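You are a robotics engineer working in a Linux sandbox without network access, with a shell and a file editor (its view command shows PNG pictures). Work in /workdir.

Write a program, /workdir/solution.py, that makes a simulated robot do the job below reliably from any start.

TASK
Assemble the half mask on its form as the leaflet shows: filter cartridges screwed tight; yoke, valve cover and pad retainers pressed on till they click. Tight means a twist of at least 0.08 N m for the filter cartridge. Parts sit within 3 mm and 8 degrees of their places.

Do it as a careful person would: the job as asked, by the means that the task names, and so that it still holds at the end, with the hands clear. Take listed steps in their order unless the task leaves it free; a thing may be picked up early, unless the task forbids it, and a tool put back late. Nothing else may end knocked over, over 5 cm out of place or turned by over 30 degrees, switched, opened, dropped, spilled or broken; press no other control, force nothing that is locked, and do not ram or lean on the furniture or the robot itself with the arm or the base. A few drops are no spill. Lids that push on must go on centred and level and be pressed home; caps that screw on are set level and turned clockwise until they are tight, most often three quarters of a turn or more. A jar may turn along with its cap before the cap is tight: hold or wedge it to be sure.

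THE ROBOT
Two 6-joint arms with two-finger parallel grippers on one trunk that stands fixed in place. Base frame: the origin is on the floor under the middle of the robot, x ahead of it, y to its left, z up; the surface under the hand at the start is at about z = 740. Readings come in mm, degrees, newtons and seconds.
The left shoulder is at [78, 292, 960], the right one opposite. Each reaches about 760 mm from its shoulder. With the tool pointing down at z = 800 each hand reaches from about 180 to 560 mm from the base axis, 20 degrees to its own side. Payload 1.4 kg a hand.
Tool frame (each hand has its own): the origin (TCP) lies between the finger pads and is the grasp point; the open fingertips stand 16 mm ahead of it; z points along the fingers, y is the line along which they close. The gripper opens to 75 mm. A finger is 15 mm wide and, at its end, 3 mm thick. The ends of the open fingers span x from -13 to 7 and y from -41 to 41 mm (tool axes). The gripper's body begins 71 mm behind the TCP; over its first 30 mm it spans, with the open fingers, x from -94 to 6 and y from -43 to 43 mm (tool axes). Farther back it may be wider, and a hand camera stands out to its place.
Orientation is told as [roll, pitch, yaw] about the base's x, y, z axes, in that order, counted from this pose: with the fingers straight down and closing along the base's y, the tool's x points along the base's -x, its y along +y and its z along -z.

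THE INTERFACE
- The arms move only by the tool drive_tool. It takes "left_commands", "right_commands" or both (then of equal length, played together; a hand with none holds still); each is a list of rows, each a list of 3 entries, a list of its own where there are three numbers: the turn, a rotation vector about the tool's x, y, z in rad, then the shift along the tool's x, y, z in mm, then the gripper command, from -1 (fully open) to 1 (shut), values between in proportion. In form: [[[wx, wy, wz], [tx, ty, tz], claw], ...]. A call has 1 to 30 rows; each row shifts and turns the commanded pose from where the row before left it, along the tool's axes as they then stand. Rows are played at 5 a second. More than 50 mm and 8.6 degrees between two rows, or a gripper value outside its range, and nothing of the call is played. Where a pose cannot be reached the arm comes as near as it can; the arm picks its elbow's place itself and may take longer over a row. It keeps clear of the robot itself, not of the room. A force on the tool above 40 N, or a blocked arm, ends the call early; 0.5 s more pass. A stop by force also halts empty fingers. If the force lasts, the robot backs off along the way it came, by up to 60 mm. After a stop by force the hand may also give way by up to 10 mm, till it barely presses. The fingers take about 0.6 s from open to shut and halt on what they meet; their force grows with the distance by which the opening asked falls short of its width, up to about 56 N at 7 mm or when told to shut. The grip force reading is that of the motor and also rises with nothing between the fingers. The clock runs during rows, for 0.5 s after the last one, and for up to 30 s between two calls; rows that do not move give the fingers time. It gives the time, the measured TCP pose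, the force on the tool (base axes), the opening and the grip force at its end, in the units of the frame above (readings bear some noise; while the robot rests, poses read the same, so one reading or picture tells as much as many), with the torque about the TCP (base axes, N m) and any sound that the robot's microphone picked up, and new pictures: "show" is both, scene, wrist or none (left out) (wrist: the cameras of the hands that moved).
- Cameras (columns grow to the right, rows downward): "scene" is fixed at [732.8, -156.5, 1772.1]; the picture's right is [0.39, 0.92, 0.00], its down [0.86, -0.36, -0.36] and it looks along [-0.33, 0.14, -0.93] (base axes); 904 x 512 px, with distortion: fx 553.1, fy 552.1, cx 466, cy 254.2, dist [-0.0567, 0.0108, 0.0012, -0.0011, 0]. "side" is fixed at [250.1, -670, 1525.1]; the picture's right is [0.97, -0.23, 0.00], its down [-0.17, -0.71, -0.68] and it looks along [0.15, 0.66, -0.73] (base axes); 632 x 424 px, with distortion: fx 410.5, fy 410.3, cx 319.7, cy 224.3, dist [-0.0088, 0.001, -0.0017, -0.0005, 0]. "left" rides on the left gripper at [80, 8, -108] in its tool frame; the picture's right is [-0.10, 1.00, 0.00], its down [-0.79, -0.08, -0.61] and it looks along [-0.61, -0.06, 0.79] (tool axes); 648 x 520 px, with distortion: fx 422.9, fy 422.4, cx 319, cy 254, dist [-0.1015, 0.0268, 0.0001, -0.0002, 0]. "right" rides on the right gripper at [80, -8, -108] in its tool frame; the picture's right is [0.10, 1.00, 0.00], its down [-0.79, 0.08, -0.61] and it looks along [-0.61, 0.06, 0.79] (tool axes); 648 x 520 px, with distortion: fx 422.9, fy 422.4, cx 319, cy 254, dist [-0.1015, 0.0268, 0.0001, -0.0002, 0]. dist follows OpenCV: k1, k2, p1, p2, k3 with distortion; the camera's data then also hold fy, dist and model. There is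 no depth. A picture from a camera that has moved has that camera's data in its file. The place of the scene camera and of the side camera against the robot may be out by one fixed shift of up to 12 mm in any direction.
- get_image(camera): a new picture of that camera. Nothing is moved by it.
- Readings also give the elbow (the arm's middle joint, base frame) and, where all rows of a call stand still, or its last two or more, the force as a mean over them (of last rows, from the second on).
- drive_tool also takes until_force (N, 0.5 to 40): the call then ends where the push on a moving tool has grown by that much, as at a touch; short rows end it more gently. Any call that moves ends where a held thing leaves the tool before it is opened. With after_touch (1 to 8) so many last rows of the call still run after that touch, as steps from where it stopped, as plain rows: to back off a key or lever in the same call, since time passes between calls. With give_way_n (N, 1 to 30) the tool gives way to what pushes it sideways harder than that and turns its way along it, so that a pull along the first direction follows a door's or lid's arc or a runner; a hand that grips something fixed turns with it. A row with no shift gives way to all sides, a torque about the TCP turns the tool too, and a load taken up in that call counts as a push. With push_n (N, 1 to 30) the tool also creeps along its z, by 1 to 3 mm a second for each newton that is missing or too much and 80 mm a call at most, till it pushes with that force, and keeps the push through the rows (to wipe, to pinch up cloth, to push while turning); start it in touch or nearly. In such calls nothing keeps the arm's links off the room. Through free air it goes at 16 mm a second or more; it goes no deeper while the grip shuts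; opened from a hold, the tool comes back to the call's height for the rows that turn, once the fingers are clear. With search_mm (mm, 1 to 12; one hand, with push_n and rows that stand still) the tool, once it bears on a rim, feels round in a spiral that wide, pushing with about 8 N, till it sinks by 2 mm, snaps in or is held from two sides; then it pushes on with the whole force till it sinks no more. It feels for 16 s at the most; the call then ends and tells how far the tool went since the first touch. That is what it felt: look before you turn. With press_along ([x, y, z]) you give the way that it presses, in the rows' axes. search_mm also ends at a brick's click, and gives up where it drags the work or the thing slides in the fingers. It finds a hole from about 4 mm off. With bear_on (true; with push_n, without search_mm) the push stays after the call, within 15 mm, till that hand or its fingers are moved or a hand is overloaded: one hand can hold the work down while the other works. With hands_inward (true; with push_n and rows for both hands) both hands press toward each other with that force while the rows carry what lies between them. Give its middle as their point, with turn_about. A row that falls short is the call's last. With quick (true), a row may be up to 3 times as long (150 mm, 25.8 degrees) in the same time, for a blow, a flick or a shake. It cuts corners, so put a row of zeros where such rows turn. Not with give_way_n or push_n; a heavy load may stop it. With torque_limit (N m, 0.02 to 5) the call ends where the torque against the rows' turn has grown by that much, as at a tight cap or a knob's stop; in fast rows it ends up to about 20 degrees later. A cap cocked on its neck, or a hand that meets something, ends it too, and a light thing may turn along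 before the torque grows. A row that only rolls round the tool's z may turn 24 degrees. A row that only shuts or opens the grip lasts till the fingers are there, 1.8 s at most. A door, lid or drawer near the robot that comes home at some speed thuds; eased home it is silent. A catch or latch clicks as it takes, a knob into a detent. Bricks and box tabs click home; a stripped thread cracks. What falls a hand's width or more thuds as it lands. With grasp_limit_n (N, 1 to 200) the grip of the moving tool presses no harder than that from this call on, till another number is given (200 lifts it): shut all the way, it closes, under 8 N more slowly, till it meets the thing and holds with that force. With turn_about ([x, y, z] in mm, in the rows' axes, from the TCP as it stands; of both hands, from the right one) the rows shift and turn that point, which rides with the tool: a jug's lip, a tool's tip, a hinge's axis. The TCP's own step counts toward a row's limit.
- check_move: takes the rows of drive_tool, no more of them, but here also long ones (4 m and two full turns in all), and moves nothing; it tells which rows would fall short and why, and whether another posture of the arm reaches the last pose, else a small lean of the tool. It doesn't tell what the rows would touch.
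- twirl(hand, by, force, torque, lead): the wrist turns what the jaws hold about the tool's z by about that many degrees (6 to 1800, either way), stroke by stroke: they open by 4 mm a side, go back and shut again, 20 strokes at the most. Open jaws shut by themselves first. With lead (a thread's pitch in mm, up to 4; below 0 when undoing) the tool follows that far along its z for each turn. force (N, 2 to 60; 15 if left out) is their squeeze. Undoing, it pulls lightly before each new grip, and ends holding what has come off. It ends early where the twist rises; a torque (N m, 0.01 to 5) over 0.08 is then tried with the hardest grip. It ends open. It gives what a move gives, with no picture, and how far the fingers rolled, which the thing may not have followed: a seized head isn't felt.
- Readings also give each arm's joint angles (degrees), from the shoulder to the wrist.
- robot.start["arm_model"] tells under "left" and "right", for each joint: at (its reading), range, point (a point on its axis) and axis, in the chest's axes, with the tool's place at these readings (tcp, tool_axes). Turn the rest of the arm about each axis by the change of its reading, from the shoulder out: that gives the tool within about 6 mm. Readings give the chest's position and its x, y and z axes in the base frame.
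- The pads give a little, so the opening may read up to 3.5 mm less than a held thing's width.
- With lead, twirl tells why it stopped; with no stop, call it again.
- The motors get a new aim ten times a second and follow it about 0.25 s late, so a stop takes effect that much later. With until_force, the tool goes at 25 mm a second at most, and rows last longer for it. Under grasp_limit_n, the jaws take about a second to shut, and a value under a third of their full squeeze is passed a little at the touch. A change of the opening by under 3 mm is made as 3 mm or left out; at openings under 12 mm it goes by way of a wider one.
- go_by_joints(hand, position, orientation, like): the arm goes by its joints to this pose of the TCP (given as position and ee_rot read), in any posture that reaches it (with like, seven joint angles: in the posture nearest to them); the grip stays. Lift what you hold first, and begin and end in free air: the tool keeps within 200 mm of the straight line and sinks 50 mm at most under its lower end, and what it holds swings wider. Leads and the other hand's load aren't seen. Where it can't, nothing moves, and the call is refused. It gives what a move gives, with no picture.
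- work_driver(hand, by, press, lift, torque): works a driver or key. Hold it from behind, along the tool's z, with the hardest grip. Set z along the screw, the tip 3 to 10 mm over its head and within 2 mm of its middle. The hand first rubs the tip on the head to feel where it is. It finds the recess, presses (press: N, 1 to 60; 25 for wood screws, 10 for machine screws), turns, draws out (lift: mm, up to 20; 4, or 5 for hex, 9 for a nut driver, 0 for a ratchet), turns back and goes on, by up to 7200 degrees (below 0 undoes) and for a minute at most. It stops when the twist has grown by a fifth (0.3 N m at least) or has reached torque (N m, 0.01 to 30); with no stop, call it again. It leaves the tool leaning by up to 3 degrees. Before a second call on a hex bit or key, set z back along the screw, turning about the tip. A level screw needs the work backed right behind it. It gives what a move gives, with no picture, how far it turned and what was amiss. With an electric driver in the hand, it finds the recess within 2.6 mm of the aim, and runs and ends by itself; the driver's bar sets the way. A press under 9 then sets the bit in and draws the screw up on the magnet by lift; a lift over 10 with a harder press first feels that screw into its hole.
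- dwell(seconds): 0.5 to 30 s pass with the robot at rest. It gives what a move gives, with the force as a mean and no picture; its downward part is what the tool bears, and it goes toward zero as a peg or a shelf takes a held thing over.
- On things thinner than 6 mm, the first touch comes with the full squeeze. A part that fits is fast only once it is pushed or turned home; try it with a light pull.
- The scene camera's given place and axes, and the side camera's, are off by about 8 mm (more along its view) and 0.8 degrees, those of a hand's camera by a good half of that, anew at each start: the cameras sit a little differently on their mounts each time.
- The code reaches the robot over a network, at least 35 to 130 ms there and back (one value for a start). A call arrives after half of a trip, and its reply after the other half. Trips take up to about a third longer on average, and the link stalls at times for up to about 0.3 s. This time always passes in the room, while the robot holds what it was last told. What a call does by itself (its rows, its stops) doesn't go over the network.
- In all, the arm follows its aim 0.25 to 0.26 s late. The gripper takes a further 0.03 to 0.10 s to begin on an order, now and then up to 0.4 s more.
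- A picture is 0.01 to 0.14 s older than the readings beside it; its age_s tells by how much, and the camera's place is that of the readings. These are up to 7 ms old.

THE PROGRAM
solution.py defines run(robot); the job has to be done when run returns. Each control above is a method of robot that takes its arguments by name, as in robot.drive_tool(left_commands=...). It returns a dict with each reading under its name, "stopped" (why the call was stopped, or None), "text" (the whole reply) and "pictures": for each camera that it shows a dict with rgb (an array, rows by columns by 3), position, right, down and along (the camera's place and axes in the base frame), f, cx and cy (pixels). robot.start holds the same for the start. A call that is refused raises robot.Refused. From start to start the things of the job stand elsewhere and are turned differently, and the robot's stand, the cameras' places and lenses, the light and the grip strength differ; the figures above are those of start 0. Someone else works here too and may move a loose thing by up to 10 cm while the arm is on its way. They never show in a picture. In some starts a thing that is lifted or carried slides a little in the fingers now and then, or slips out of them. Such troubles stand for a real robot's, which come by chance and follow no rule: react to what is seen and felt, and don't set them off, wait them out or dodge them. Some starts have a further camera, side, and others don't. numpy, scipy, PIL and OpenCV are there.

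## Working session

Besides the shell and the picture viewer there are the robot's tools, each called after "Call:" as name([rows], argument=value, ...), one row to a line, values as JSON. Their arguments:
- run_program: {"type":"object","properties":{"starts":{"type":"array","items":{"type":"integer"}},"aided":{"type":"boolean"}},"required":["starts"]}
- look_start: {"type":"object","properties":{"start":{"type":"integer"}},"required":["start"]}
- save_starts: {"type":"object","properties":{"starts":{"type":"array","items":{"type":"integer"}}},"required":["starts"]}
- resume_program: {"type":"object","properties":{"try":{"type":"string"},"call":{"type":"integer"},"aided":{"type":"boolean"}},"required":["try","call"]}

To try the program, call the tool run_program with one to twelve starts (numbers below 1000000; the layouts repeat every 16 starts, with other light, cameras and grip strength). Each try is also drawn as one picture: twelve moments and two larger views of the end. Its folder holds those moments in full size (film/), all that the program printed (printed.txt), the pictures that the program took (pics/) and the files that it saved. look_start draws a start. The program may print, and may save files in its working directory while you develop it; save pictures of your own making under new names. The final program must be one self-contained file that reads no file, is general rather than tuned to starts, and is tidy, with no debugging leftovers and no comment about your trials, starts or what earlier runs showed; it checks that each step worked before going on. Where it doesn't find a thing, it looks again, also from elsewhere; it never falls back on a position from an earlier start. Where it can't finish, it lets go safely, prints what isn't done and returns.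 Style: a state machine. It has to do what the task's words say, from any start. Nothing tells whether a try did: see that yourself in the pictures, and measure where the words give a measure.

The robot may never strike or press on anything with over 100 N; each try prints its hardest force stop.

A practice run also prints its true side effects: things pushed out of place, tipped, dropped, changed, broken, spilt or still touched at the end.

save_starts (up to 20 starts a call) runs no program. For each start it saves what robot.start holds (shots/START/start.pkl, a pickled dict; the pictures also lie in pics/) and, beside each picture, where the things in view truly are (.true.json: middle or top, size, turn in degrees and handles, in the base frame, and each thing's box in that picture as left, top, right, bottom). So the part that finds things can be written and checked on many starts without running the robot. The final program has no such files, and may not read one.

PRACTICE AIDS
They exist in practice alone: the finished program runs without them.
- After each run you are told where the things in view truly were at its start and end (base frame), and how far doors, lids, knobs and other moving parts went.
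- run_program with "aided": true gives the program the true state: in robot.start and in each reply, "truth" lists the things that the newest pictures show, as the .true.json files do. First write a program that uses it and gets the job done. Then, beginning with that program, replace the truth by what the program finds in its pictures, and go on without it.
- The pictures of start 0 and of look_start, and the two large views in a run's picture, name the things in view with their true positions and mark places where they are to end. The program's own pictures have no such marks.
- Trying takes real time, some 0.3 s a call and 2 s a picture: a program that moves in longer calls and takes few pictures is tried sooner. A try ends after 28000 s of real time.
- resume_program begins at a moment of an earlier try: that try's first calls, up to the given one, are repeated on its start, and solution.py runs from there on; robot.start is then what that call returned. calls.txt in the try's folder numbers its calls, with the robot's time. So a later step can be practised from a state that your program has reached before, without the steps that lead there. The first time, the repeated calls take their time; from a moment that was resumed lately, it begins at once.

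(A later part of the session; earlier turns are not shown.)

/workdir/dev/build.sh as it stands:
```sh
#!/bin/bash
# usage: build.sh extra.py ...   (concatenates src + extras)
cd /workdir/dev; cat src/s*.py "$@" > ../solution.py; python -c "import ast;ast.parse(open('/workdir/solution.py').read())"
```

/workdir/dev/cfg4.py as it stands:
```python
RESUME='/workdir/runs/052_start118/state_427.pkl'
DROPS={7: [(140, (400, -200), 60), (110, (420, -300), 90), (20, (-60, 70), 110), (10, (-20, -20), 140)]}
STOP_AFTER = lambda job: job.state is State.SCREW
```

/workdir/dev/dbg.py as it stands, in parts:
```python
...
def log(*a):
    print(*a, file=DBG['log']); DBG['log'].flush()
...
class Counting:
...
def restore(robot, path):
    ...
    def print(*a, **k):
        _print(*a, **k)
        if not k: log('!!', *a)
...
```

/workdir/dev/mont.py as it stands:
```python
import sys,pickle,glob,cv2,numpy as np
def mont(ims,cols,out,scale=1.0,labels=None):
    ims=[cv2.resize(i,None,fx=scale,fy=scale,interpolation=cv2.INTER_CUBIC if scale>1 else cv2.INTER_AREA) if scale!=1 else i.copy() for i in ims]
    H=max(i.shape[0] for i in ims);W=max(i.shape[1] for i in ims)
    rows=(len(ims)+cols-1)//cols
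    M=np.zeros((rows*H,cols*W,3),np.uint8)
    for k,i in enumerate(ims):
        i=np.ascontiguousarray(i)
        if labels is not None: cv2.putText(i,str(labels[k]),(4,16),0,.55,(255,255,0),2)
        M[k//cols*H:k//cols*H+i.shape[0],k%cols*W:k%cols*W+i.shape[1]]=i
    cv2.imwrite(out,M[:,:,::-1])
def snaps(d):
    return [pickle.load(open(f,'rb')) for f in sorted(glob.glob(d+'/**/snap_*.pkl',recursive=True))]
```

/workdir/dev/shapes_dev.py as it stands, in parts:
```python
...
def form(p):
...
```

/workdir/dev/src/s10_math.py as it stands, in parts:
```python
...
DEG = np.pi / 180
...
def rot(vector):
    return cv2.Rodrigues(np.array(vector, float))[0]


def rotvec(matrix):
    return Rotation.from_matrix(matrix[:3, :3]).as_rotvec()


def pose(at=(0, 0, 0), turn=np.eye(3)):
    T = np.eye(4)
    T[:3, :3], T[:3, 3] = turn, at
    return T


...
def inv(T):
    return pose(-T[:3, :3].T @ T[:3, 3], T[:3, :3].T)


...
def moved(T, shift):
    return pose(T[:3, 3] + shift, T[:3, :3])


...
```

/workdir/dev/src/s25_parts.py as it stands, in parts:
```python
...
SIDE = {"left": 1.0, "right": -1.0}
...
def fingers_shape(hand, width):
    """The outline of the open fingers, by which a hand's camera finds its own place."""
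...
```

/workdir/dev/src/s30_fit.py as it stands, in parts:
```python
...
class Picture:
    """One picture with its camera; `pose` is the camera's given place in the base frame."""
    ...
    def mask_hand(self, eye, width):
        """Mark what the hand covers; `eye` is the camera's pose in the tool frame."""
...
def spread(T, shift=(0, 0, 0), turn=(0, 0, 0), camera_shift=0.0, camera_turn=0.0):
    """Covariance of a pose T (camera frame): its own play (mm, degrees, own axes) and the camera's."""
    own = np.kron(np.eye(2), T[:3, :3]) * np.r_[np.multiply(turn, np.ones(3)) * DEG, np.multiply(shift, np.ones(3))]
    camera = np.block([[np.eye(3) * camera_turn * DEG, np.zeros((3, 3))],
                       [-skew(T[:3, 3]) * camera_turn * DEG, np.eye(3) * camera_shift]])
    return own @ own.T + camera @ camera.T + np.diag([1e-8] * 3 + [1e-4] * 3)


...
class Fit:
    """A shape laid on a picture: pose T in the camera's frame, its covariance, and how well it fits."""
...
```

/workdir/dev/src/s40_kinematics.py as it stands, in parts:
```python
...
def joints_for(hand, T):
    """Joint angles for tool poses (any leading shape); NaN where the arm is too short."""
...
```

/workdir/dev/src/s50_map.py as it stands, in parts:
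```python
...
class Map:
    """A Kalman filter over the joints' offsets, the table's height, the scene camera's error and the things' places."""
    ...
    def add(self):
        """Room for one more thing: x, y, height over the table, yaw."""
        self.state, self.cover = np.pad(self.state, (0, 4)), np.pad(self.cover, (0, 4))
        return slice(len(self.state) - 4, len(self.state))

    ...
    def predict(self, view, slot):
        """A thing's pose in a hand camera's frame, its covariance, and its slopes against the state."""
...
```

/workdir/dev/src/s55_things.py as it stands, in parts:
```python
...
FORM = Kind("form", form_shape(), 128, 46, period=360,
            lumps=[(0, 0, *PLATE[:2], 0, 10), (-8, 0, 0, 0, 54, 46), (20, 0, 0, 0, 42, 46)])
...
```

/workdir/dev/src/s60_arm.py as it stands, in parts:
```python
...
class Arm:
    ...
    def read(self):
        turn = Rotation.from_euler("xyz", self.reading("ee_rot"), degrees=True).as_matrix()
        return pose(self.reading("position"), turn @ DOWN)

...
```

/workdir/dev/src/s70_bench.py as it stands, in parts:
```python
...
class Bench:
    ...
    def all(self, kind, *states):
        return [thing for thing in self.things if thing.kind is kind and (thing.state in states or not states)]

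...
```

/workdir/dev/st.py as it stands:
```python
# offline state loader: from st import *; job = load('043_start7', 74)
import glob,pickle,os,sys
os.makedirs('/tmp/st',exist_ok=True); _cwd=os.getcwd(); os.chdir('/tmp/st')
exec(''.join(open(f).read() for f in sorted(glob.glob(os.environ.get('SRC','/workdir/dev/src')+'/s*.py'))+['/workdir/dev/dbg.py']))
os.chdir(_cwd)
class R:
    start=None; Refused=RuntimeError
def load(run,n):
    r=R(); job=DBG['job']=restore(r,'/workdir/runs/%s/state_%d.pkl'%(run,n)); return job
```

View /workdir/runs/063_start195/film.png

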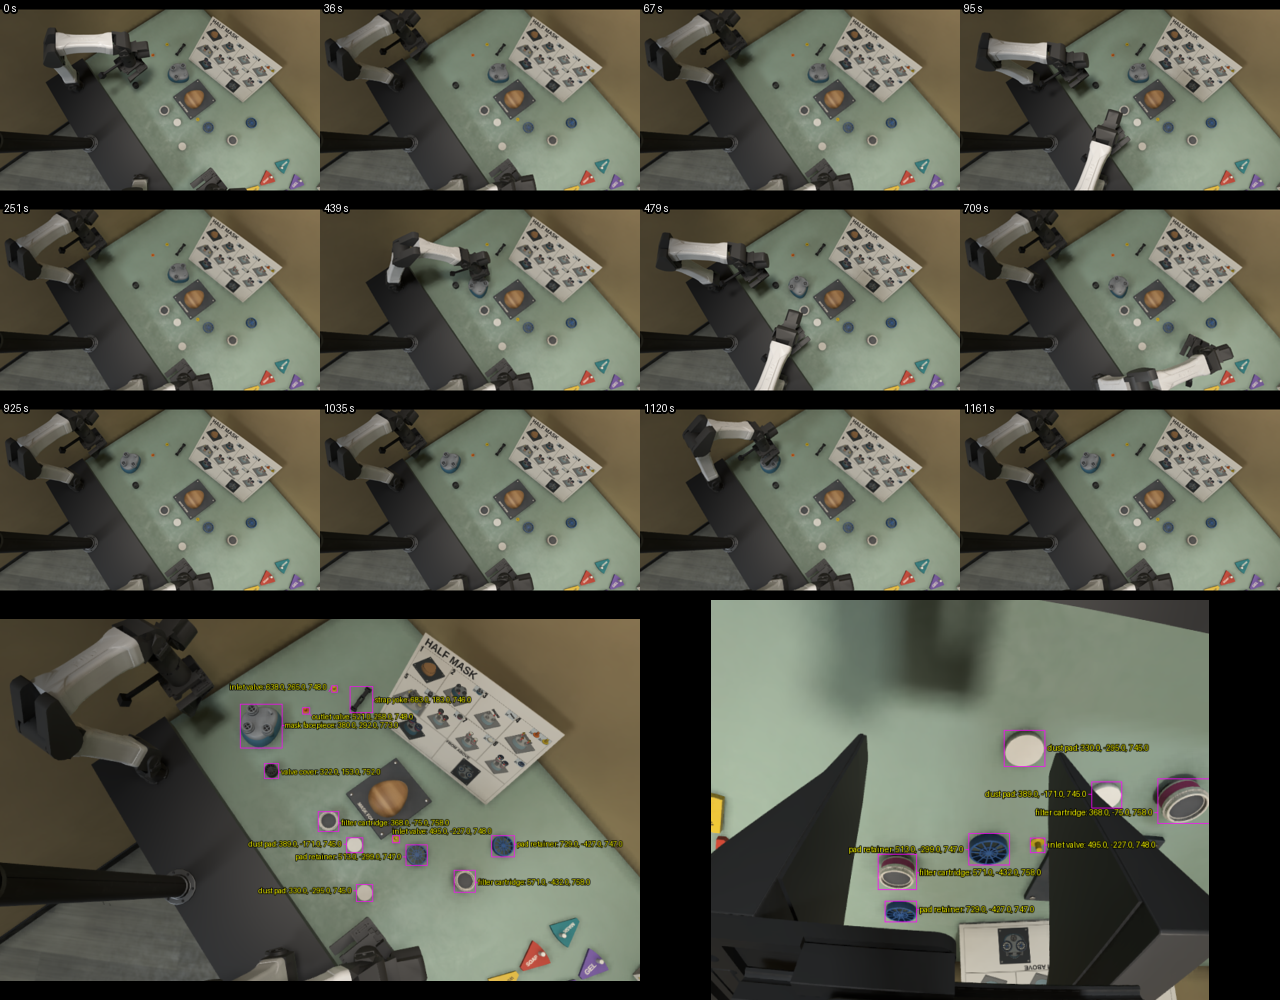

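```bash
cd /workdir/dev; echo "STOP_AFTER = lambda job: job.seat and job.seat.troubles > 0 or job.seats[0].done" > cfg4.py; ./build.sh dbg.py cfg4.py
```

```text
(no output)
```

Call:
run_program(starts=[195], aided=true)

```text
start 195: the program ran to its end; ended at 319 s after 197 calls; force stops 0; side effects: hm face is still touched; picture: runs/064_start195/film.png
truly, at the start (base frame, mm): mask facepiece middle [572.0, 56.0, 773.0], turned -156.0 degrees; inlet valve middle [638.0, 265.0, 748.0], turned 142.0 degrees; inlet valve middle [495.0, -227.0, 748.0], turned 132.0 degrees; outlet valve middle [521.0, 258.0, 748.0], turned 155.0 degrees; dust pad middle [389.0, -171.0, 745.0], turned -22.0 degrees; dust pad middle [330.0, -295.0, 745.0], turned -136.0 degrees; valve cover middle [322.0, 153.0, 752.0], turned 65.0 degrees; strap yoke middle [683.0, 183.0, 746.0], turned -162.0 degrees; filter cartridge middle [571.0, -432.0, 758.0], turned -112.0 degrees; pad retainer middle [513.0, -299.0, 747.0], turned 121.0 degrees; filter cartridge middle [368.0, -75.0, 758.0], turned -174.0 degrees; pad retainer middle [729.0, -427.0, 747.0], turned -69.0 degrees; yellow wedge middle [493.0, -709.0, 753.0], turned 180.0 degrees
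truly, at the end (base frame, mm): mask facepiece middle [554.0, -120.0, 783.0], turned -90.0 degrees; inlet valve middle [638.0, 265.0, 748.0], turned 142.0 degrees; inlet valve middle [495.0, -227.0, 748.0], turned 132.0 degrees; outlet valve middle [521.0, 258.0, 748.0], turned 155.0 degrees; dust pad middle [389.0, -171.0, 745.0], turned -22.0 degrees; dust pad middle [330.0, -295.0, 745.0], turned -136.0 degrees; valve cover middle [322.0, 153.0, 752.0], turned 65.0 degrees; strap yoke middle [683.0, 183.0, 746.0], turned -162.0 degrees; filter cartridge middle [571.0, -432.0, 758.0], turned -112.0 degrees; pad retainer middle [513.0, -299.0, 747.0], turned 121.0 degrees; filter cartridge middle [368.0, -75.0, 758.0], turned -174.0 degrees; pad retainer middle [729.0, -427.0, 747.0], turned -69.0 degrees; leaflet middle [821.0, -82.0, 873.0], turned -78.0 degrees
The facepiece is not on its seat.
RETAKE: the fingers met the facepiece badly, at 0 mm
```

```bash
cd /workdir/dev; cut -c1-200 /workdir/runs/064_start195/log.txt | head -120; cat vv.py; cat off.py
```

```text
== c0 t0 wall 1 cpu 3 SURVEY facepiece None | 
  things form fix 595,-124 | leafle fix 769,-104 | facepi loo 612,56 | yoke loo 725,184 | outlet loo 560,259 | inlet  loo 533,-233 | inlet  loo 678,267 | valve  loo 357,152 | cartri loo 405,-78 | dust
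== c3 t8 wall 8 cpu 6 CALIBRATE facepiece None | masfac:572,56,773/-156/0
    v000 see form OK s 0.59 n 556 sur 2.1 at [ 568.7 -121.1  739.7] -2.3 drift [-0.1  1.4 -0.4]
    v000 see retainer OK s 0.89 n 313 sur 2.5 at [ 522.9 -292.3  739.5] 0.0 drift [ 0.5  0.8 -0.6]
    v000 see dust pad OK s 0.86 n 107 sur 1.4 at [ 395.4 -168.   739.5] 0.0 drift [0.5 0.3 0.4]
    v000 see inlet valve OK s 0.96 n 68 sur 0.5 at [ 503.2 -224.1  739.5] 0.0 drift [ 0.3  0.4 -0. ]
    v001 see form FAIL s 0.75 n 486 sur 8.9 at [ 570.5 -115.   739.5] -0.7 drift [0. 0. 0.]
    v001 see dust pad OK s 0.86 n 108 sur 1.4 at [ 394.1 -168.2  739.4] 0.0 drift [ 0.1 -0.   0.6]
    v001 see dust pad OK s 0.94 n 70 sur 1.0 at [ 337.2 -289.1  739.4] 0.0 drift [-0.  -0.5  0.7]
    v001 see inlet valve OK s 0.97 n 62 sur 0.2 at [ 502.1 -224.6  739.5] 0.0 drift [0.1 0.1 0. ]
    v002 see form OK s 0.67 n 522 sur 5.0 at [ 565.  -116.1  740. ] -1.1 drift [ 3.2  1.4 -2. ]
    v002 see retainer OK s 0.92 n 312 sur 1.6 at [ 513.4 -292.9  739.9] 0.0 drift [-0.3  0.9 -1.6]
    v002 see dust pad OK s 0.83 n 88 sur 0.5 at [ 390.3 -166.3  739.9] 0.0 drift [ 0.2  0.5 -0.6]
    v002 see inlet valve OK s 0.97 n 68 sur 0.6 at [ 497.5 -223.9  739.9] 0.0 drift [ 0.1  0.6 -0.5]
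    v003 see form OK s 0.89 n 351 sur 2.8 at [ 557.  -124.3  741.1] -1.8 drift [ 0.6 -0.   1.3]
    v003 see facepiece OK s 0.68 n 405 sur 1.6 at [576.9  53.4 741. ] -67.3 drift [-0.5  0.7  0.3]
    v004 see form OK s 0.43 n 335 sur 2.9 at [ 559.1 -121.7  741.2] -1.6 drift [-2.  -1.5 -0.6]
    v004 see inlet valve OK s 0.77 n 69 sur 5.5 at [ 499.3 -225.2  741.1] 0.0 drift [-2.7 -2.9 -0.9]
    v005 see form FAIL s 0.55 n 376 sur 6.4 at [ 559.  -122.3  741.2] -1.8 drift [0. 0. 0.]
    v005 see facepiece FAIL s 0.70 n 601 sur 8.3 at [578.4  53.5 741.1] -68.0 drift [0. 0. 0.]
  offsets [ -1.03  -1.09   0.14   1.39  -0.15   2.42   0.19   0.34  -0.87  -3.35   0.18   0.96 741.13   0.01   0.02  -0.01  -8.8    3.77  -9.84] [array([  86.27,    3.98, -114.01]), array([ 66.92,  -8
== c22 t53 wall 37 cpu 10 SURVEY facepiece None | masfac:572,56,773/-156/0 lea:821,-82,873/-78/0
  things form fix 559,-122 | leafle fix 728,-102 | facepi loo 578,53 | yoke loo 688,183 | outlet loo 528,259 | inlet  loo 499,-225 | inlet  loo 644,265 | valve  loo 327,158 | cartri loo 372,-72 | dust
== c24 t58 wall 42 cpu 12 CHOOSE facepiece None | masfac:572,56,773/-156/0
  plan facepiece [578.41  53.49] 18.1 left tilt 35 w 30.7 loose 0 spot [455. 120.]
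== c24 t58 wall 44 cpu 14 FETCH facepiece left | masfac:572,56,773/-156/0
    v006 see facepiece OK s 0.85 n 513 sur 4.4 at [567.8  57.7 741.8] -65.5 drift [-0.6 -0.2 -1.1]
== c27 t69 wall 51 cpu 15 CHOOSE facepiece left | masfac:572,56,773/-156/0 lea:821,-82,873/-78/0
  plan facepiece [567.84  57.74] 13.3 right tilt 41 w 30.7 loose 0 spot None
== c28 t77 wall 55 cpu 16 FETCH facepiece right | masfac:572,56,773/-156/0 lea:821,-82,873/-78/0
    v007 see facepiece OK s 0.86 n 374 sur 5.8 at [583.3  60.5 742.8] -67.2 drift [-0.6  2.   5.4]
== c32 t86 wall 61 cpu 17 CHOOSE facepiece right | masfac:572,56,773/-156/0 lea:821,-82,873/-78/0
  plan facepiece [583.32  60.48] 18.1 left tilt 35 w 30.7 loose 0 spot [455. 120.]
== c34 t97 wall 68 cpu 19 FETCH facepiece left | masfac:572,56,773/-156/0 lea:821,-82,873/-78/0
    v008 see facepiece OK s 0.85 n 510 sur 4.4 at [570.3  59.6 743.1] -65.4 drift [ 0.8  1.6 -0.9]
== c37 t104 wall 73 cpu 20 CHOOSE facepiece left | masfac:572,56,773/-156/0 lea:821,-82,873/-78/0
  plan facepiece [570.31  59.6 ] 12.1 right tilt 41 w 30.7 loose 0 spot None
== c38 t111 wall 77 cpu 21 FETCH facepiece right | masfac:572,56,773/-156/0 lea:821,-82,873/-78/0
    v009 see facepiece OK s 0.86 n 366 sur 4.7 at [583.   61.1 743.7] -67.2 drift [-0.6  1.9  4.6]
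== c42 t120 wall 83 cpu 22 CHOOSE facepiece right | masfac:572,56,773/-156/0 lea:821,-82,873/-78/0
  plan facepiece [582.98  61.08] 18.1 left tilt 35 w 30.7 loose 0 spot [455. 120.]
== c44 t131 wall 90 cpu 24 FETCH facepiece left | masfac:572,56,773/-156/0 lea:821,-82,873/-78/0
    v010 see facepiece OK s 0.86 n 533 sur 4.0 at [571.   59.4 743.9] -65.5 drift [ 0.8  1.6 -0.8]
== c47 t138 wall 95 cpu 25 CHOOSE facepiece left | masfac:572,56,773/-156/0 lea:821,-82,873/-78/0
  plan facepiece [570.97  59.4 ] 18.1 left tilt 32 w 30.7 loose 0 spot [455. 120.]
== c47 t138 wall 97 cpu 27 FETCH facepiece left | masfac:572,56,773/-156/0 lea:821,-82,873/-78/0
    v011 see facepiece OK s 0.86 n 563 sur 2.1 at [569.5  58.  744. ] -65.7 drift [-0.4  0.4 -1. ]
      settle 1 [0.6 0.3 0.8]
    v012 see facepiece OK s 0.83 n 602 sur 2.0 at [569.6  57.5 743.9] -65.6 drift [-0.6  0.3 -0.5]
      settle 1 [-0.3  0.8 -0.5]
    v013 see facepiece OK s 0.81 n 596 sur 1.7 at [569.9  57.4 743.8] -65.6 drift [-0.8 -0.  -0.3]
    v014 load facepiece OK s 0.81 n 557 sur 0.2 moved [0.  0.1 0. ] [-0.2 -0.  -0.1] w 29.0
== c63 t159 wall 114 cpu 28 STAGE facepiece left | masfac:570,55,795/-156/1 lea:821,-82,873/-78/0
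    v015 load facepiece OK s 0.81 n 556 sur 0.3 moved [-0.   0.   0.1] [ 0. -0.  0.] w 29.0
    v016 see facepiece OK s 0.84 n 610 sur 1.5 at [452.3 119.8 744.5] -1.2 drift [ 0.  -0.1 -0.6]
== c70 t174 wall 127 cpu 28 CHOOSE facepiece left | masfac:455,119,773/-92/0 lea:821,-82,873/-78/0
  plan facepiece [452.31 119.85] 23.2 right tilt 32 w 30.7 loose 0 spot None
== c71 t180 wall 131 cpu 29 FETCH facepiece right | masfac:455,119,773/-92/0 lea:821,-82,873/-78/0
    v017 see facepiece OK s 0.84 n 618 sur 4.3 at [465.3 123.7 744.9] -2.7 drift [-1.2  1.3  2.9]
== c74 t188 wall 136 cpu 30 CHOOSE facepiece right | masfac:455,119,773/-92/0 lea:821,-82,873/-78/0
  plan facepiece [465.26 123.68] 22.3 right tilt 32 w 30.7 loose 0 spot None
== c74 t188 wall 137 cpu 31 FETCH facepiece right | masfac:455,119,773/-92/0 lea:821,-82,873/-78/0
    v018 see facepiece OK s 0.85 n 537 sur 2.0 at [467.3 122.1 744.9] -3.0 drift [0.1 0.9 2.5]
      settle 1 [ 0.5 -0.   1.4]
    v019 see facepiece OK s 0.80 n 606 sur 1.7 at [467.2 122.1 744.7] -3.0 drift [ 0.6 -0.1  2.1]
      settle 1 [-0.7 -0.1 -0.5]
    v020 see facepiece OK s 0.79 n 612 sur 1.6 at [466.8 122.2 744.5] -2.9 drift [ 0.9 -0.8  1.6]
      settle 1 [ 0.2 -0.3 -0.1]
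    v021 see facepiece OK s 0.78 n 611 sur 1.5 at [466.4 122.3 744.4] -2.9 drift [ 1.1 -0.8  1.7]
      grip [33.7] moved [-0.  -0.2 -0.8]
    v022 load facepiece OK s 0.78 n 566 sur 0.5 moved [ 0.2 -0.2 -0.1] [ 0.  0. -0.] w 29.0
== c94 t213 wall 156 cpu 33 OFFER facepiece right | masfac:453,119,795/-92/0 lea:821,-82,873/-78/0
    v023 see form OK s 0.89 n 21 sur 0.3 at [ 556.5 -125.2  745.1] -1.2 drift [-0.2  0.1 -0.3]
    v023 load facepiece OK s 0.76 n 566 sur 0.5 moved [ 0.  0. -0.] [-0.  0. -0.] w 29.0
   sight [-2.17 -0.97 33.79] [-0.1  0.3  0.1]
      settle 4 [0.8 0.4 1.2]
    v024 see form OK s 0.92 n 21 sur 0.2 at [ 556.5 -125.2  745.1] -1.2 drift [-0.2  0.4 -0.1]
    v024 load facepiece OK s 0.75 n 567 sur 0.5 moved [-0.5  0.   0.1] [-0.  -0.5  0. ] w 29.0
   sight [ 1.8   1.19 22.54] [ 0.5 -0.9  0. ]
      settle 7 [ 0.8  0.6 -0.6]
    v025 see form OK s 0.62 n 48 sur 0.3 at [ 556.5 -125.2  745.1] -1.2 drift [-0.   0.3  0.3]
    v025 load facepiece OK s 0.76 n 569 sur 2.8 moved [-1.5  0.3  0.4] [-0.3 -1.4  0.1] w 29.0
   sight [ 2.12  1.53 21.6 ] [ 0.9 -1.5 -0. ]
      settle 8 [0.6 0.9 0.8]
    v026 see form OK s 0.59 n 50 sur 0.5 at [ 556.5 -125.2  745.1] -1.2 drift [-0.1 -0.4  0.2]
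    v026 load facepiece OK s 0.75 n 572 sur 4.8 moved [-1.3  0.2  0.3] [-0.2 -1.3 -0. ] w 29.0
   sight [ 1.44  0.95 22.04] [ 0.9 -1.2  0. ]
      settle 8 [0.9 0.9 0.6]
    v027 see form OK s 0.61 n 50 sur 0.5 at [ 556.5 -125.2  745.1] -1.2 drift [-0.4 -0.3 -0.1]
    v027 load facepiece OK s 0.76 n 574 sur 6.3 moved [-1.   0.1  0.2] [-0.2 -1.  -0.1] w 29.0
   sight [ 1.57  1.33 21.8 ] [ 0.7 -1.3  0.3]
      settle 6 [0.5 0.4 0.4]
    v028 see form OK s 0.60 n 51 sur 0.7 at [ 556.5 -125.2  745.1] -1.2 drift [-0.5 -0.4  0.1]
    v028 load facepiece OK s 0.76 n 574 sur 7.8 moved [-0.9  0.1  0.2] [-0.1 -1.  -0. ] w 29.0
   sight [ 1.25  0.88 22.07] [ 0.6 -1.  -0. ]
      settle 1 [0.9 0.5 1.7]
    v029 see form OK s 0.62 n 51 sur 0.5 at [ 556.5 -125.2  745.1] -1.2 drift [-0.3 -0.8 -0.5]
    v029 load facepiece OK s 0.77 n 574 sur 7.8 moved [-0. -0.  0.] [-0. -0. -0.] w 29.0
   sight [ 1.4   0.01 21.97] [ 0.3 -0.4  0.1]
    v030 see form OK s 0.82 n 62 sur 3.1 at [ 556.5 -125.2  745.1] -1.2 drift [ 0.6 -7.1 -0.5]
    v030 load facepiece OK s 0.77 n 569 sur 9.8 moved [-1.3  0.1  0.3] [-0.2 -1.3 -0.1] w 29.0
   sight [ 9.59 -0.3   0.85] [ 1.3 -2.7 -0.3]
      relax [] moved [ 0.3 -0.4 -0.8]
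== c175 t285 wall 233 cpu 37 INSPECT facepiece right | masfac:552,-122,790/-90/4 lea:821,-82,873/-78/0
    v031 see form OK s 0.57 n 68 sur 0.5 at [ 556.5 -125.2  745.1] -1.2 drift [-0.3 -0.5 -0.2]
    v031 see facepiece FAIL s 0.78 n 610 sur 6.0 at [ 556.5 -125.2  755.1] -1.2 drift [-0.3 -0.5 -0.2]
   measure facepiece None
    v032 see form OK s 0.51 n 180 sur 2.1 at [ 558.3 -123.8  745.1] -0.6 drift [-1.2 -1.  -1.5]
    v032 see facepiece OK s 0.51 n 614 sur 5.6 at [ 561.1 -123.6  756.5] -1.0 drift [-2.5 -1.1  1.3]
   measure facepiece [ 7.2   4.86 -5.08]
    v033 see form OK s 0.53 n 194 sur 3.5 at [ 555.7 -125.3  748.2] -1.2 drift [-2.  -2.6 -2.1]
    v033 see facepiece FAIL s 0.82 n 584 sur 6.8 at [ 554.1 -127.1  758.1] -1.3 drift [-2.  -2.6 -2.1]
   measure facepiece None
    v034 see form OK s 0.64 n 154 sur 3.0 at [ 555.4 -124.8  747.7] -1.2 drift [ 2.2 -1.6  3.5]
    v034 see facepiece OK s 0.82 n 605 sur 4.7 at [ 559.3 -124.   757.4] -2.5 drift [-1.5 -0.3  2. ]
   measure facepiece [11.25  0.5   1.42]
== c185 t302 wall 244 cpu 39 RETAKE facepiece right | masfac:554,-120,783/-91/0 lea:821,-82,873/-78/0
!! The facepiece is not on its seat.
      grip [53.7] moved [-0.7  0.2 -1. ]
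import sys,cv2,numpy as np,glob
from mont import mont
# vv.py run n1 n2 ... [crop x0,y0,x1,y1] [cols]
run=glob.glob('/workdir/runs/%s*'%sys.argv[1])[0]; a=sys.argv[2:]; crop=None; cols=2; sc=None
for x in list(a):
    if ',' in x: crop=list(map(int,x.split(','))); a.remove(x)
    elif x.startswith('c'): cols=int(x[1:]); a.remove(x)
    elif x.startswith('s'): sc=float(x[1:]); a.remove(x)
ims=[cv2.imread(run+'/v%03d.jpg'%int(n))[:,:,::-1] for n in a]
if crop: ims=[i[crop[1]:crop[3],crop[0]:crop[2]] for i in ims]
cols=min(cols,len(ims))
mont(ims,cols,'/tmp/v.png',sc or min(1.0,1400/cols/ims[0].shape[1]),a)
# offline replay of a saved view: from off import *; b,a,v = view('038_start1', 0)
import glob,pickle,json,sys,os,time,cv2,numpy as np
exec(''.join(open(f).read() for f in sorted(glob.glob(os.environ.get('SRC','/workdir/dev/src')+'/s*.py'))))
np.set_printoptions(suppress=True, precision=2, linewidth=220)
KINDS={k.name:k for k in list(globals().values()) if isinstance(k,Kind)}
class R:
    start=pickle.load(open('/workdir/shots/0/start.pkl','rb')); Refused=RuntimeError
def view(run,n):
    d=pickle.load(open('/workdir/runs/%s/v%03d.pkl'%(run,n),'rb'))
    f=[p for p in sorted(glob.glob('/workdir/runs/%s/pics/*.png'%run),key=lambda p:int(os.path.basename(p).split('_')[0])) if ('left' in p or 'right' in p) and '/000_' not in p][n]
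    data=dict(d['data'],rgb=cv2.imread(f)[:,:,::-1]); job=Job(R); b=job.bench
    b.room.state,b.room.cover=d['room'][0].copy(),d['room'][1].astype(float)
    for t,(_,st) in zip(b.things,d['things']): t.state=st
    a=b.arms[d['hand']]; a.eye=d['eye']; v=Picture(data); v.hand=d['hand']; read=v.pose@inv(d.get('mount',a.mount)); v.q=joints_for(v.hand,read); v.mask_hand(a.eye,d['width'])
    a.readings.update({v.hand+'_position':read[:3,3],v.hand+'_ee_rot':Rotation.from_matrix(read[:3,:3]@DOWN.T).as_euler('xyz',degrees=True),v.hand+'_grip_width':d['width']})
    a.drift=d['tool']@inv(a.tool); a.in_hand,a.gripped=d['in_hand'],d['gripped']
    if d['load']:
        a.load=b.all(KINDS[d['load']],'held')[0]; a.shapes=[a.load.kind.shape.squashed(a.in_hand[1,:3],s) for s in np.arange(1,.999-a.load.kind.softness,-.025)]
    v.truth=d['truth']; v.job=job
    return b,a,v
def show(v,fits,crop=None,z=2):
    im=cv2.resize((255*(v.rgb/255).clip(0,1)**.7).astype(np.uint8),None,fx=z,fy=z,interpolation=cv2.INTER_CUBIC)
    for f in fits:
        if f and f.count:
            for q,h in zip(f.outline.pixels,f.hits): cv2.circle(im,tuple(np.rint(((q+.5)*z-.5)*4).astype(int)),4,(0,255,0) if h>.5 else (255,0,0),-1,cv2.LINE_AA,2)
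    im=im[::-1,::-1]
    return im if crop is None else im[crop[1]*z//2:crop[3]*z//2,crop[0]*z//2:crop[2]*z//2]
```

```bash
cd /workdir/dev; grep -h offsets /workdir/runs/06[024]_start*/log.txt | sed 's/.*\] \[array/[array/' | tr -d 'array()' ; python - <<'E'
import json,pickle,glob,numpy as np
for n in (0,3,5,7,17):
    d=pickle.load(open('/workdir/runs/064_start195/v%03d.pkl'%n,'rb')); print(n,d['hand'],d['eye'][:3,3].round(1),d['mount'][:3,3].round(1),d['width'],d['data']['f'],d['data']['cx'],d['data']['cy'])
E
python vv.py 064_start195 0 3 5 7 c2 s0.5
```

```text
[[  84.27,    9.7 , -113.6 ], [  79.85,  -11.09, -105.86]]
[[  77.6 ,   11.34, -105.36], [  81.59,  -10.64, -108.27]]
[[ 70.9 ,   8.79, -93.78], [  81.91,   -7.01, -103.34]]
[[  76.87,    6.25, -111.21], [  71.91,   -6.46, -104.88]]
[[  76.72,    7.71, -103.96], [  83.35,   -9.1 , -108.93]]
[[  83.22,    7.81, -108.93], [  78.63,   -8.17, -108.37]]
[[  84.88,    9.73, -114.83], [  75.63,   -6.04, -107.43]]
[[  87.09,    8.63, -112.9 ], [  73.86,   -0.79, -101.6 ]]
[[  77.6 ,    7.64, -107.56], [  85.64,  -14.27, -115.8 ]]
[[  83.93,   10.09, -105.95], [  85.08,  -10.19, -109.79]]
[[  80.94,    9.7 , -111.15], [  85.98,   -9.32, -116.09]]
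[[ 70.58,   8.78, -99.59], [  81.1 ,  -10.68, -107.48]]
[[  74.79,    9.69, -105.92], [  73.23,   -6.15, -105.36]]
[[ 74.74,   6.79, -97.96], [  77.7 ,   -4.86, -109.42]]
[[ 74.51,   6.15, -99.38], [  82.92,   -8.4 , -103.89]]
[[  79.07,    9.58, -103.67], [  78.18,  -11.53, -100.43]]
[[  82.12,    4.51, -106.37], [  77.38,   -9.23, -108.96]]
[[  84.13,    9.18, -107.69], [  85.86,   -6.16, -110.8 ]]
[[  76.35,    4.61, -102.82], [  75.35,  -12.  , -101.28]]
[[  85.39,    9.52, -103.34], [  79.28,   -4.14, -112.13]]
[[  78.17,    1.47, -106.89], [  78.6 ,  -12.32, -104.38]]
[[  85.1 ,    7.94, -107.43], [  78.37,   -3.91, -104.11]]
[[  76.89,    3.55, -104.2 ], [  75.53,   -8.83, -101.92]]
[[  78.24,    6.86, -103.04], [  75.47,   -8.83, -103.01]]
[[  86.27,    3.98, -114.01], [ 66.92,  -8.25, -95.94]]
0 left [  86.3    4.  -113.9] [  79.9    8.  -107.2] 75.0 422.9 319.0 254.0
3 right [  80.4   -8.3 -107.5] [  80.5   -8.2 -107.6] 75.0 422.9 319.0 254.0
5 right [ 66.9  -8.3 -95.9] [  80.5   -8.  -107.6] 75.0 422.9 319.0 254.0
7 right [ 66.9  -8.3 -95.9] [  80.4   -7.9 -107.6] 53.0 422.9 319.0 254.0
17 right [ 66.9  -8.3 -95.9] [  80.5   -7.7 -107.6] 53.0 422.9 319.0 254.0
```

View /tmp/v.png

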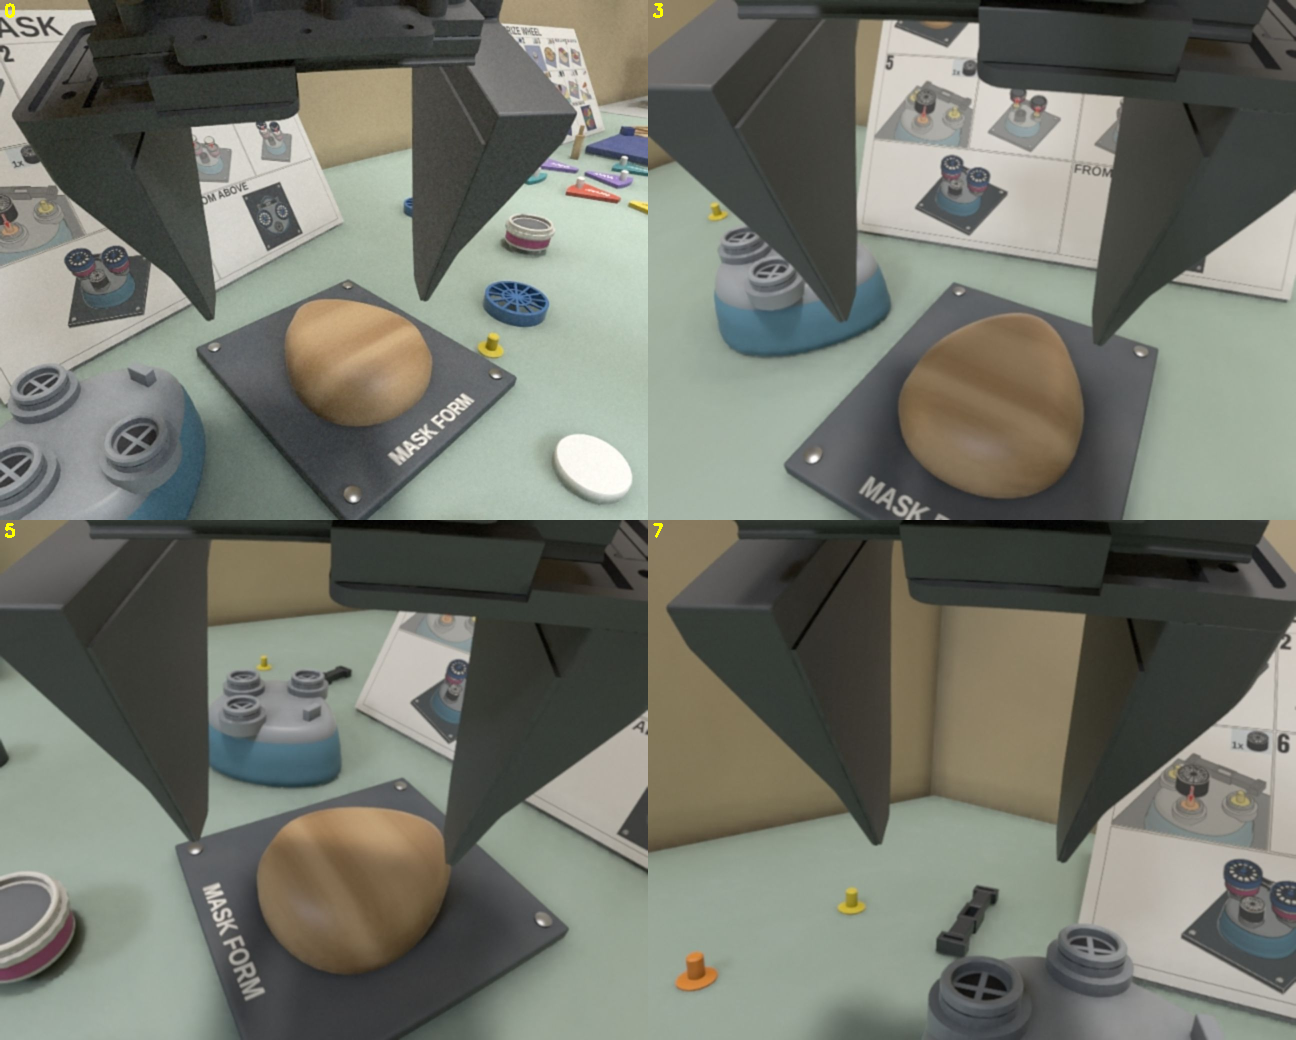

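```bash
cd /workdir/dev; ls /workdir/shots | wc -l; ls /workdir/shots | sort -n | tr '\n' ' '; echo; python - <<'E'
import glob,re,pickle,numpy as np,os
seen=set()
for d in sorted(glob.glob('/workdir/runs/0[456]*_start*'),reverse=True):
    s=int(d.split('start')[1])
    if s in seen or not os.path.exists(d+'/log.txt') or int(d.split('/')[-1][:3])<48: continue
    L=open(d+'/log.txt').read()
    if 'offsets' not in L: continue
    seen.add(s); head=L.split('  offsets')[0]
    f=re.findall(r'v(\d+) see form (\w+) s ([\d.]+) n (\d+) sur ([\d.]+)',head)
    unk=[]
    for n in range(6):
        try: p=pickle.load(open(d+'/v%03d.pkl'%n,'rb'))
        except Exception: continue
        if 'mount' in p and np.linalg.norm(p['eye'][:3,3]-p['mount'][:3,3])<0.9: unk.append(n)
    sur=[float(x) for x in re.findall(r'see \w+ ?\w* (?:OK|FAIL) s (?:0\.[789]\d) n \d+ sur ([\d.]+)',L)]
    bad=len(f)<6 or min(float(x[2]) for x in f)<0.78 or max(float(x[4]) for x in f)>3.2 or unk
    if bad: print(d[-13:],' '.join('%s/%s%s'%(x[2],x[4],'' if x[1]=='OK' else '!') for x in f),'unk',unk,'sur>4: %d/%d'%(sum(x>4 for x in sur),len(sur)))
print(len(seen))
E
```

```text
36
0 1 2 3 4 5 6 7 8 9 10 11 12 13 14 15 16 17 18 19 20 21 22 23 24 25 26 27 28 29 30 31 32 33 34 35 
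/064_start195 0.59/2.1 0.75/8.9! 0.67/5.0 0.89/2.8 0.43/2.9 0.55/6.4! unk [3] sur>4: 11/33
/062_start180 0.83/1.5 0.86/1.4 0.87/2.2 0.89/3.3 0.89/1.0 0.87/1.4 unk [] sur>4: 0/142
/062_start178 0.89/1.3 0.90/0.8 0.88/0.8 0.93/3.4 0.91/1.6 0.93/1.4 unk [] sur>4: 2/155
/062_start172 0.87/2.0 0.89/1.6 0.89/1.3 0.91/5.1 0.88/1.5 0.89/1.6 unk [] sur>4: 1/144
/060_start175 0.91/1.8 0.89/1.7 0.84/1.3 0.93/3.6 0.89/0.9 0.93/1.3 unk [] sur>4: 0/168
/060_start163 0.91/2.1 0.90/1.1 0.86/0.8 0.92/3.7 0.90/1.0 0.92/1.4 unk [] sur>4: 0/163
/059_start159 0.86/1.2 0.91/2.2 0.86/1.2 0.92/3.6 0.90/0.8 0.93/1.1 unk [] sur>4: 0/184
/059_start156 0.90/1.6 0.90/1.6 0.86/1.8 0.94/4.9 0.91/1.3 0.92/1.3 unk [] sur>4: 1/148
/059_start152 0.92/1.7 0.91/1.5 0.88/2.2 0.93/1.8 0.89/1.0 0.90/1.3 unk [2] sur>4: 1/175
/059_start147 0.89/2.0 0.91/0.8 0.89/0.6 0.92/3.9 0.91/0.7 0.92/1.8 unk [] sur>4: 0/169
/059_start146 0.91/0.9 0.90/0.4 0.90/0.5 0.93/3.3 0.89/2.3 0.92/1.0 unk [] sur>4: 2/137
/059_start144 0.89/1.1 0.91/0.9 0.85/1.3 0.93/2.8 0.87/1.2 0.92/1.1 unk [1, 2] sur>4: 0/123
/058_start143 0.91/1.4 0.90/1.4 0.87/1.3 0.92/3.4 0.90/0.6 0.93/0.8 unk [] sur>4: 0/217
/058_start134 0.91/1.2 0.89/0.7 0.90/0.6 0.91/3.4 0.88/1.3 0.88/1.7 unk [] sur>4: 0/144
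/058_start132 0.91/1.0 0.89/0.8 0.89/1.1 0.89/3.3 0.91/0.9 0.89/0.7 unk [] sur>4: 0/194
/058_start130 0.91/1.4 0.90/0.4 0.90/0.6 0.93/4.0 0.91/1.2 0.93/2.0 unk [] sur>4: 0/23
/057_start124 0.92/2.0 0.92/1.7 0.88/1.1 0.94/4.0 0.92/1.2 0.92/0.8 unk [] sur>4: 0/153
/052_start115 0.92/2.6 0.90/1.1 0.86/0.9 0.93/3.3 0.90/0.6 0.91/1.7 unk [] sur>4: 0/171
/052_start114 0.91/1.2 0.91/0.7 0.89/0.9 0.93/3.5 0.90/1.9 0.91/0.9 unk [] sur>4: 1/141
/052_start110 0.92/0.8 0.91/1.1 0.90/0.8 0.92/0.8 0.90/1.0 0.91/0.9 unk [0, 1, 2] sur>4: 0/182
/052_start109 0.86/1.7 0.91/1.1 0.88/0.9 0.91/2.2 0.91/0.9 0.92/1.2 unk [0, 1, 2] sur>4: 0/150
/052_start108 0.87/1.8 0.87/1.6 0.86/1.6 0.92/4.8 0.89/1.7 0.90/1.0 unk [] sur>4: 1/123
s/048_start12 0.92/2.1 0.90/1.5 0.89/1.0 0.92/4.3 0.90/1.4 0.92/1.3 unk [] sur>4: 1/176
81
```

```bash
cd /workdir/dev; cat > calrep.py <<'E'
# offline replay of CALIBRATE on recorded views: python calrep.py [noise] [starts...]
from st import *
import re
def runs():
    seen={}
    for d in sorted(glob.glob('/workdir/runs/0[4-9]*_start*'),reverse=True):
        s=int(d.split('start')[1])
        if s in seen or not os.path.exists(d+'/log.txt') or int(d.split('/')[-1][:3])<48: continue
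        L=open(d+'/log.txt').read()
        m=re.search(r'== c(\d+) .*CALIBRATE',L)
        if m and 'offsets' in L: seen[s]=(d,int(m.group(1)),len(set(re.findall(r'v(\d+) see',L.split('  offsets')[0]))))
    return seen
def views(d,count):
    fs=[p for p in sorted(glob.glob(d+'/pics/*.png'),key=lambda p:int(os.path.basename(p).split('_')[0])) if ('left' in p or 'right' in p) and '/000_' not in p]
    out=[]
    for n in range(count):
        p=pickle.load(open(d+'/v%03d.pkl'%n,'rb')); p['data']=dict(p['data'],rgb=cv2.imread(fs[n])[:,:,::-1]); out.append(p)
    return out
def start_picture(d,hand):
    import json
    j=json.load(open(d+'/pics/000_%s.json'%hand)); j['rgb']=cv2.imread(d+'/pics/000_%s.png'%hand)[:,:,::-1]; return j
E
cat > eye1.py <<'E'
from calrep import *
rows=[];offs=[]
for s,(d,c,n) in sorted(runs().items()):
    last=sorted(glob.glob(d+'/state_*.pkl'),key=lambda f:int(re.findall(r'state_(\d+)',f)[0]))[-1]
    try: job=restore(R(),last)
    except Exception as e: print(s,'ERR',e); continue
    for a in job.bench.arms.values():
        E=inv(a.mount)@a.eye; rows.append(np.r_[E[:3,3],rotvec(E)/DEG]); offs.append(job.bench.room.state[Map.OFFSETS[a.hand]])
    offs[-1]=offs[-1]; 
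    rows[-1]=rows[-1]
    print(s,end=' ')
    scene=globals().setdefault('sc',[]); scene.append(np.r_[job.bench.room.state[12],job.bench.room.state[13:16]/DEG,job.bench.room.state[16:19]])
print()
for name,v in (('eye',rows),('offs',offs),('table+scene',sc)):
    v=np.array(v); print(name,'mean',v.mean(0),'sd',v.std(0),'min',v.min(0),'max',v.max(0))
E
time python eye1.py 2>&1 | tail; cat /workdir/runs/064_start195/pics/000_right.json | head -c 600
```

```text
1 4 9 10 11 12 13 15 100 101 102 103 104 105 106 107 108 109 110 111 112 113 114 115 116 117 118 119 120 121 122 123 124 125 126 127 128 129 130 131 132 133 134 143 144 145 146 147 148 150 152 153 154 156 157 159 160 161 162 163 164 165 166 167 168 169 170 171 172 173 174 175 177 178 179 180 183 184 187 191 195 
eye mean [-0.04 -0.39  0.97  0.11  0.06  0.03] sd [2.63 2.63 5.59 0.25 0.19 0.27] min [ -7.36  -7.92 -12.95  -0.44  -0.42  -0.56] max [ 6.69  7.67 17.49  0.79  0.75  0.68]
offs mean [-0.12 -0.71 -0.04 -0.04  0.24 -0.41] sd [1.27 0.48 0.5  2.16 1.27 2.46] min [-2.89 -2.86 -1.41 -4.52 -2.15 -4.86] max [2.04 0.47 2.01 5.71 2.91 4.53]
table+scene mean [740.05  -0.09   0.02  -0.12  -0.32  -0.78   1.89] sd [1.54 0.46 0.46 1.   4.33 4.17 5.86] min [736.58  -1.33  -0.96  -2.2  -10.48 -10.63  -9.5 ] max [748.17   1.1    1.51   2.03  11.14  10.9   18.35]
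{"position": [186.6, -466.9, 1122.7], "right": [-0.0929, 0.9956, -0.0143], "down": [0.7856, 0.0821, 0.6132], "along": [0.6117, 0.0458, -0.7897], "f": 422.9, "cx": 319.0, "cy": 254.0, "fy": 422.4, "dist": [-0.1015, 0.0268, 0.0001, -0.0002, 0], "model": "radial", "age_s": 0.016}
real	0m42.940s
user	0m41.186s
sys	0m2.038s
```

```bash
cd /workdir/dev; cat > eye2.py <<'E'
from calrep import *
rng=np.random.default_rng(1)
def new(picture,hand,width,eye):
    doubt=spread(inv(eye),0,0,np.array([3.5,3.5,7.5]),0.3); shape=fingers_shape(hand,width); best=None
    for k,nearer in enumerate((0,9,-9,17,-17)):
        fit=Fit(picture,shape,inv(eye),doubt,56,start=moved(inv(eye),-Z*nearer),reaches=(20,12,7,4,3))
        best=fit if best is None or fit.score>best.score else best
        if best.score>0.85: break
    return best,k
def old(picture,hand,width,eye):
    return Fit(picture,fingers_shape(hand,width),inv(eye),spread(inv(eye),0,0,5.0,0.3),search=56,reaches=(20,12,7,4,3)),0
res={'old':[],'new':[]}
for s,(d,c,n) in sorted(runs().items()):
    if s<120: continue
    V=views(d,6)
    for hand in SIDE:
        mine=[p for p in V if p['hand']==hand]; true=mine[-1]['eye']
        for p in mine[:2]:
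            eye=true@pose(rng.normal(size=3)*(4,4,10),rot(rng.normal(size=3)*.2*DEG))
            for name,f in (('old',old),('new',new)):
                fit,k=f(Picture(p['data']),hand,p['width'],eye)
                res[name].append((s,fit.score,np.linalg.norm((inv(fit.T)-true)[:3,3]),k,*(inv(true)@eye)[:3,3]))
for name,r in res.items():
    r=np.array(r); ok=r[:,1]>0.7
    print(name,len(r),'accepted',ok.sum(),'wrong accepted (>1.2mm)',(ok&(r[:,2]>1.2)).sum(),'score pct',np.percentile(r[r[:,2]<1,1],(0,2,10,50)),'tries',np.bincount(r[:,3].astype(int)))
    print(r[(r[:,2]>1.2)|~ok][:14])
E
time python eye2.py
```

```text
old 212 accepted 193 wrong accepted (>1.2mm) 0 score pct [0.84 0.85 0.88 0.93] tries [212]
[[125.     0.47  26.87   0.     6.1   -6.1  -24.66]
 [126.     0.49  26.77   0.    -4.7    0.64 -21.38]
 [127.     0.58  11.08   0.    -3.12   0.35 -15.55]
 [128.     0.5   17.91   0.     2.19  -4.26  18.28]
 [131.     0.48  27.81   0.    -2.5    1.33 -24.58]
 [131.     0.52  13.24   0.     3.44  -0.16 -17.79]
 [134.     0.53  24.07   0.     1.94   6.4  -22.81]
 [145.     0.48  25.88   0.     4.73  -4.01 -22.8 ]
 [150.     0.4   20.43   0.    -6.38   6.16  22.92]
 [154.     0.49  31.43   0.    -4.24   0.38 -30.8 ]
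 [156.     0.48  18.98   0.    -3.42   2.82  18.96]
 [156.     0.51  19.78   0.     2.88   1.79  17.16]
 [165.     0.49  17.39   0.     0.14   5.47  17.77]
 [167.     0.41  37.54   0.     6.22  -1.57  37.52]]
new 212 accepted 211 wrong accepted (>1.2mm) 0 score pct [0.84 0.85 0.88 0.93] tries [192   7   9   2   2]
[[167.     0.49  18.02   4.     6.22  -1.57  37.52]]
real	1m27.380s
user	2m7.971s
sys	0m4.468s
```

```bash
cd /workdir/dev; cat > form1.py <<'E'
from calrep import *
rng=np.random.default_rng(2)
def mk(p,eye):
    v=Picture(p['data']); v.hand=p['hand']; v.q=joints_for(v.hand,v.pose@inv(p['mount'])); v.mask_hand(eye,p['width']); return v
res={}
LONG=(22,16,11,7,4,3)
for s,(d,c,n) in sorted(runs().items()):
    if s<120: continue
    V=views(d,6); job=restore(R(),d+'/state_%d.pkl'%c); b=job.bench; form=b.all(FORM)[0]; base=b.room.state.copy()
    for p in V[:2]:
        arm=b.arms[p['hand']]; v=mk(p,V[2]['eye'])
        b.room.state=base.copy(); b.room.state[form.slot][:2]+=rng.normal(size=2)*14*(s!=195); b.room.state[:6]+=rng.normal(size=6)*(1,.3,.3,1.5,1,1.5)*(s!=195)
        T,S,_=b.room.predict(v,form.slot)
        def F(start=None,search=70,reaches=LONG): return Fit(v,FORM.shape,T,S,search,(),start,reaches)
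        a=F(reaches=(7,4,3)); a=a if a.score>.82 else max(a,F(),key=lambda f:f.score)
        res.setdefault('old',[]).append(a.score)
        def more(gen):
            best=a
            for g in gen:
                if best.score>.82: break
                best=max(best,g(best),key=lambda f:f.score)
            return best.score
        res.setdefault('again',[]).append(more([lambda f:F(f.T)]*2))
        res.setdefault('wide',[]).append(more([lambda f:F(None,120)]))
        res.setdefault('scale',[]).append(more([lambda f,k=k:F(moved(T,k*T[:3,3])) for k in (-.1,.1)]))
        res.setdefault('scale+wide',[]).append(more([lambda f,k=k:F(moved(T,k*T[:3,3]),120) for k in (0,-.1,.1)]))
        if s==195: print([(k,round(r[-1],2)) for k,r in res.items()])
for k,r in res.items(): r=np.array(r); print(k,len(r),(r<.8).sum(),np.sort(r)[:14])
E
time python form1.py
```

```text
[('old', 0.59), ('again', 0.94), ('wide', 0.59), ('scale', 0.94), ('scale+wide', 0.94)]
[('old', 0.56), ('again', 0.92), ('wide', 0.92), ('scale', 0.92), ('scale+wide', 0.92)]
old 106 10 [0.38 0.4  0.41 0.52 0.54 0.56 0.59 0.62 0.64 0.77 0.81 0.82 0.82 0.83]
again 106 2 [0.38 0.42 0.81 0.82 0.82 0.83 0.84 0.85 0.85 0.85 0.85 0.86 0.86 0.86]
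wide 106 9 [0.38 0.4  0.41 0.52 0.54 0.59 0.62 0.64 0.77 0.81 0.82 0.82 0.83 0.84]
scale 106 2 [0.52 0.68 0.81 0.82 0.82 0.83 0.84 0.85 0.85 0.85 0.85 0.86 0.86 0.87]
scale+wide 106 1 [0.68 0.81 0.82 0.82 0.83 0.84 0.85 0.85 0.85 0.85 0.86 0.86 0.87 0.87]
real	2m11.676s
user	2m22.794s
sys	0m14.455s
```

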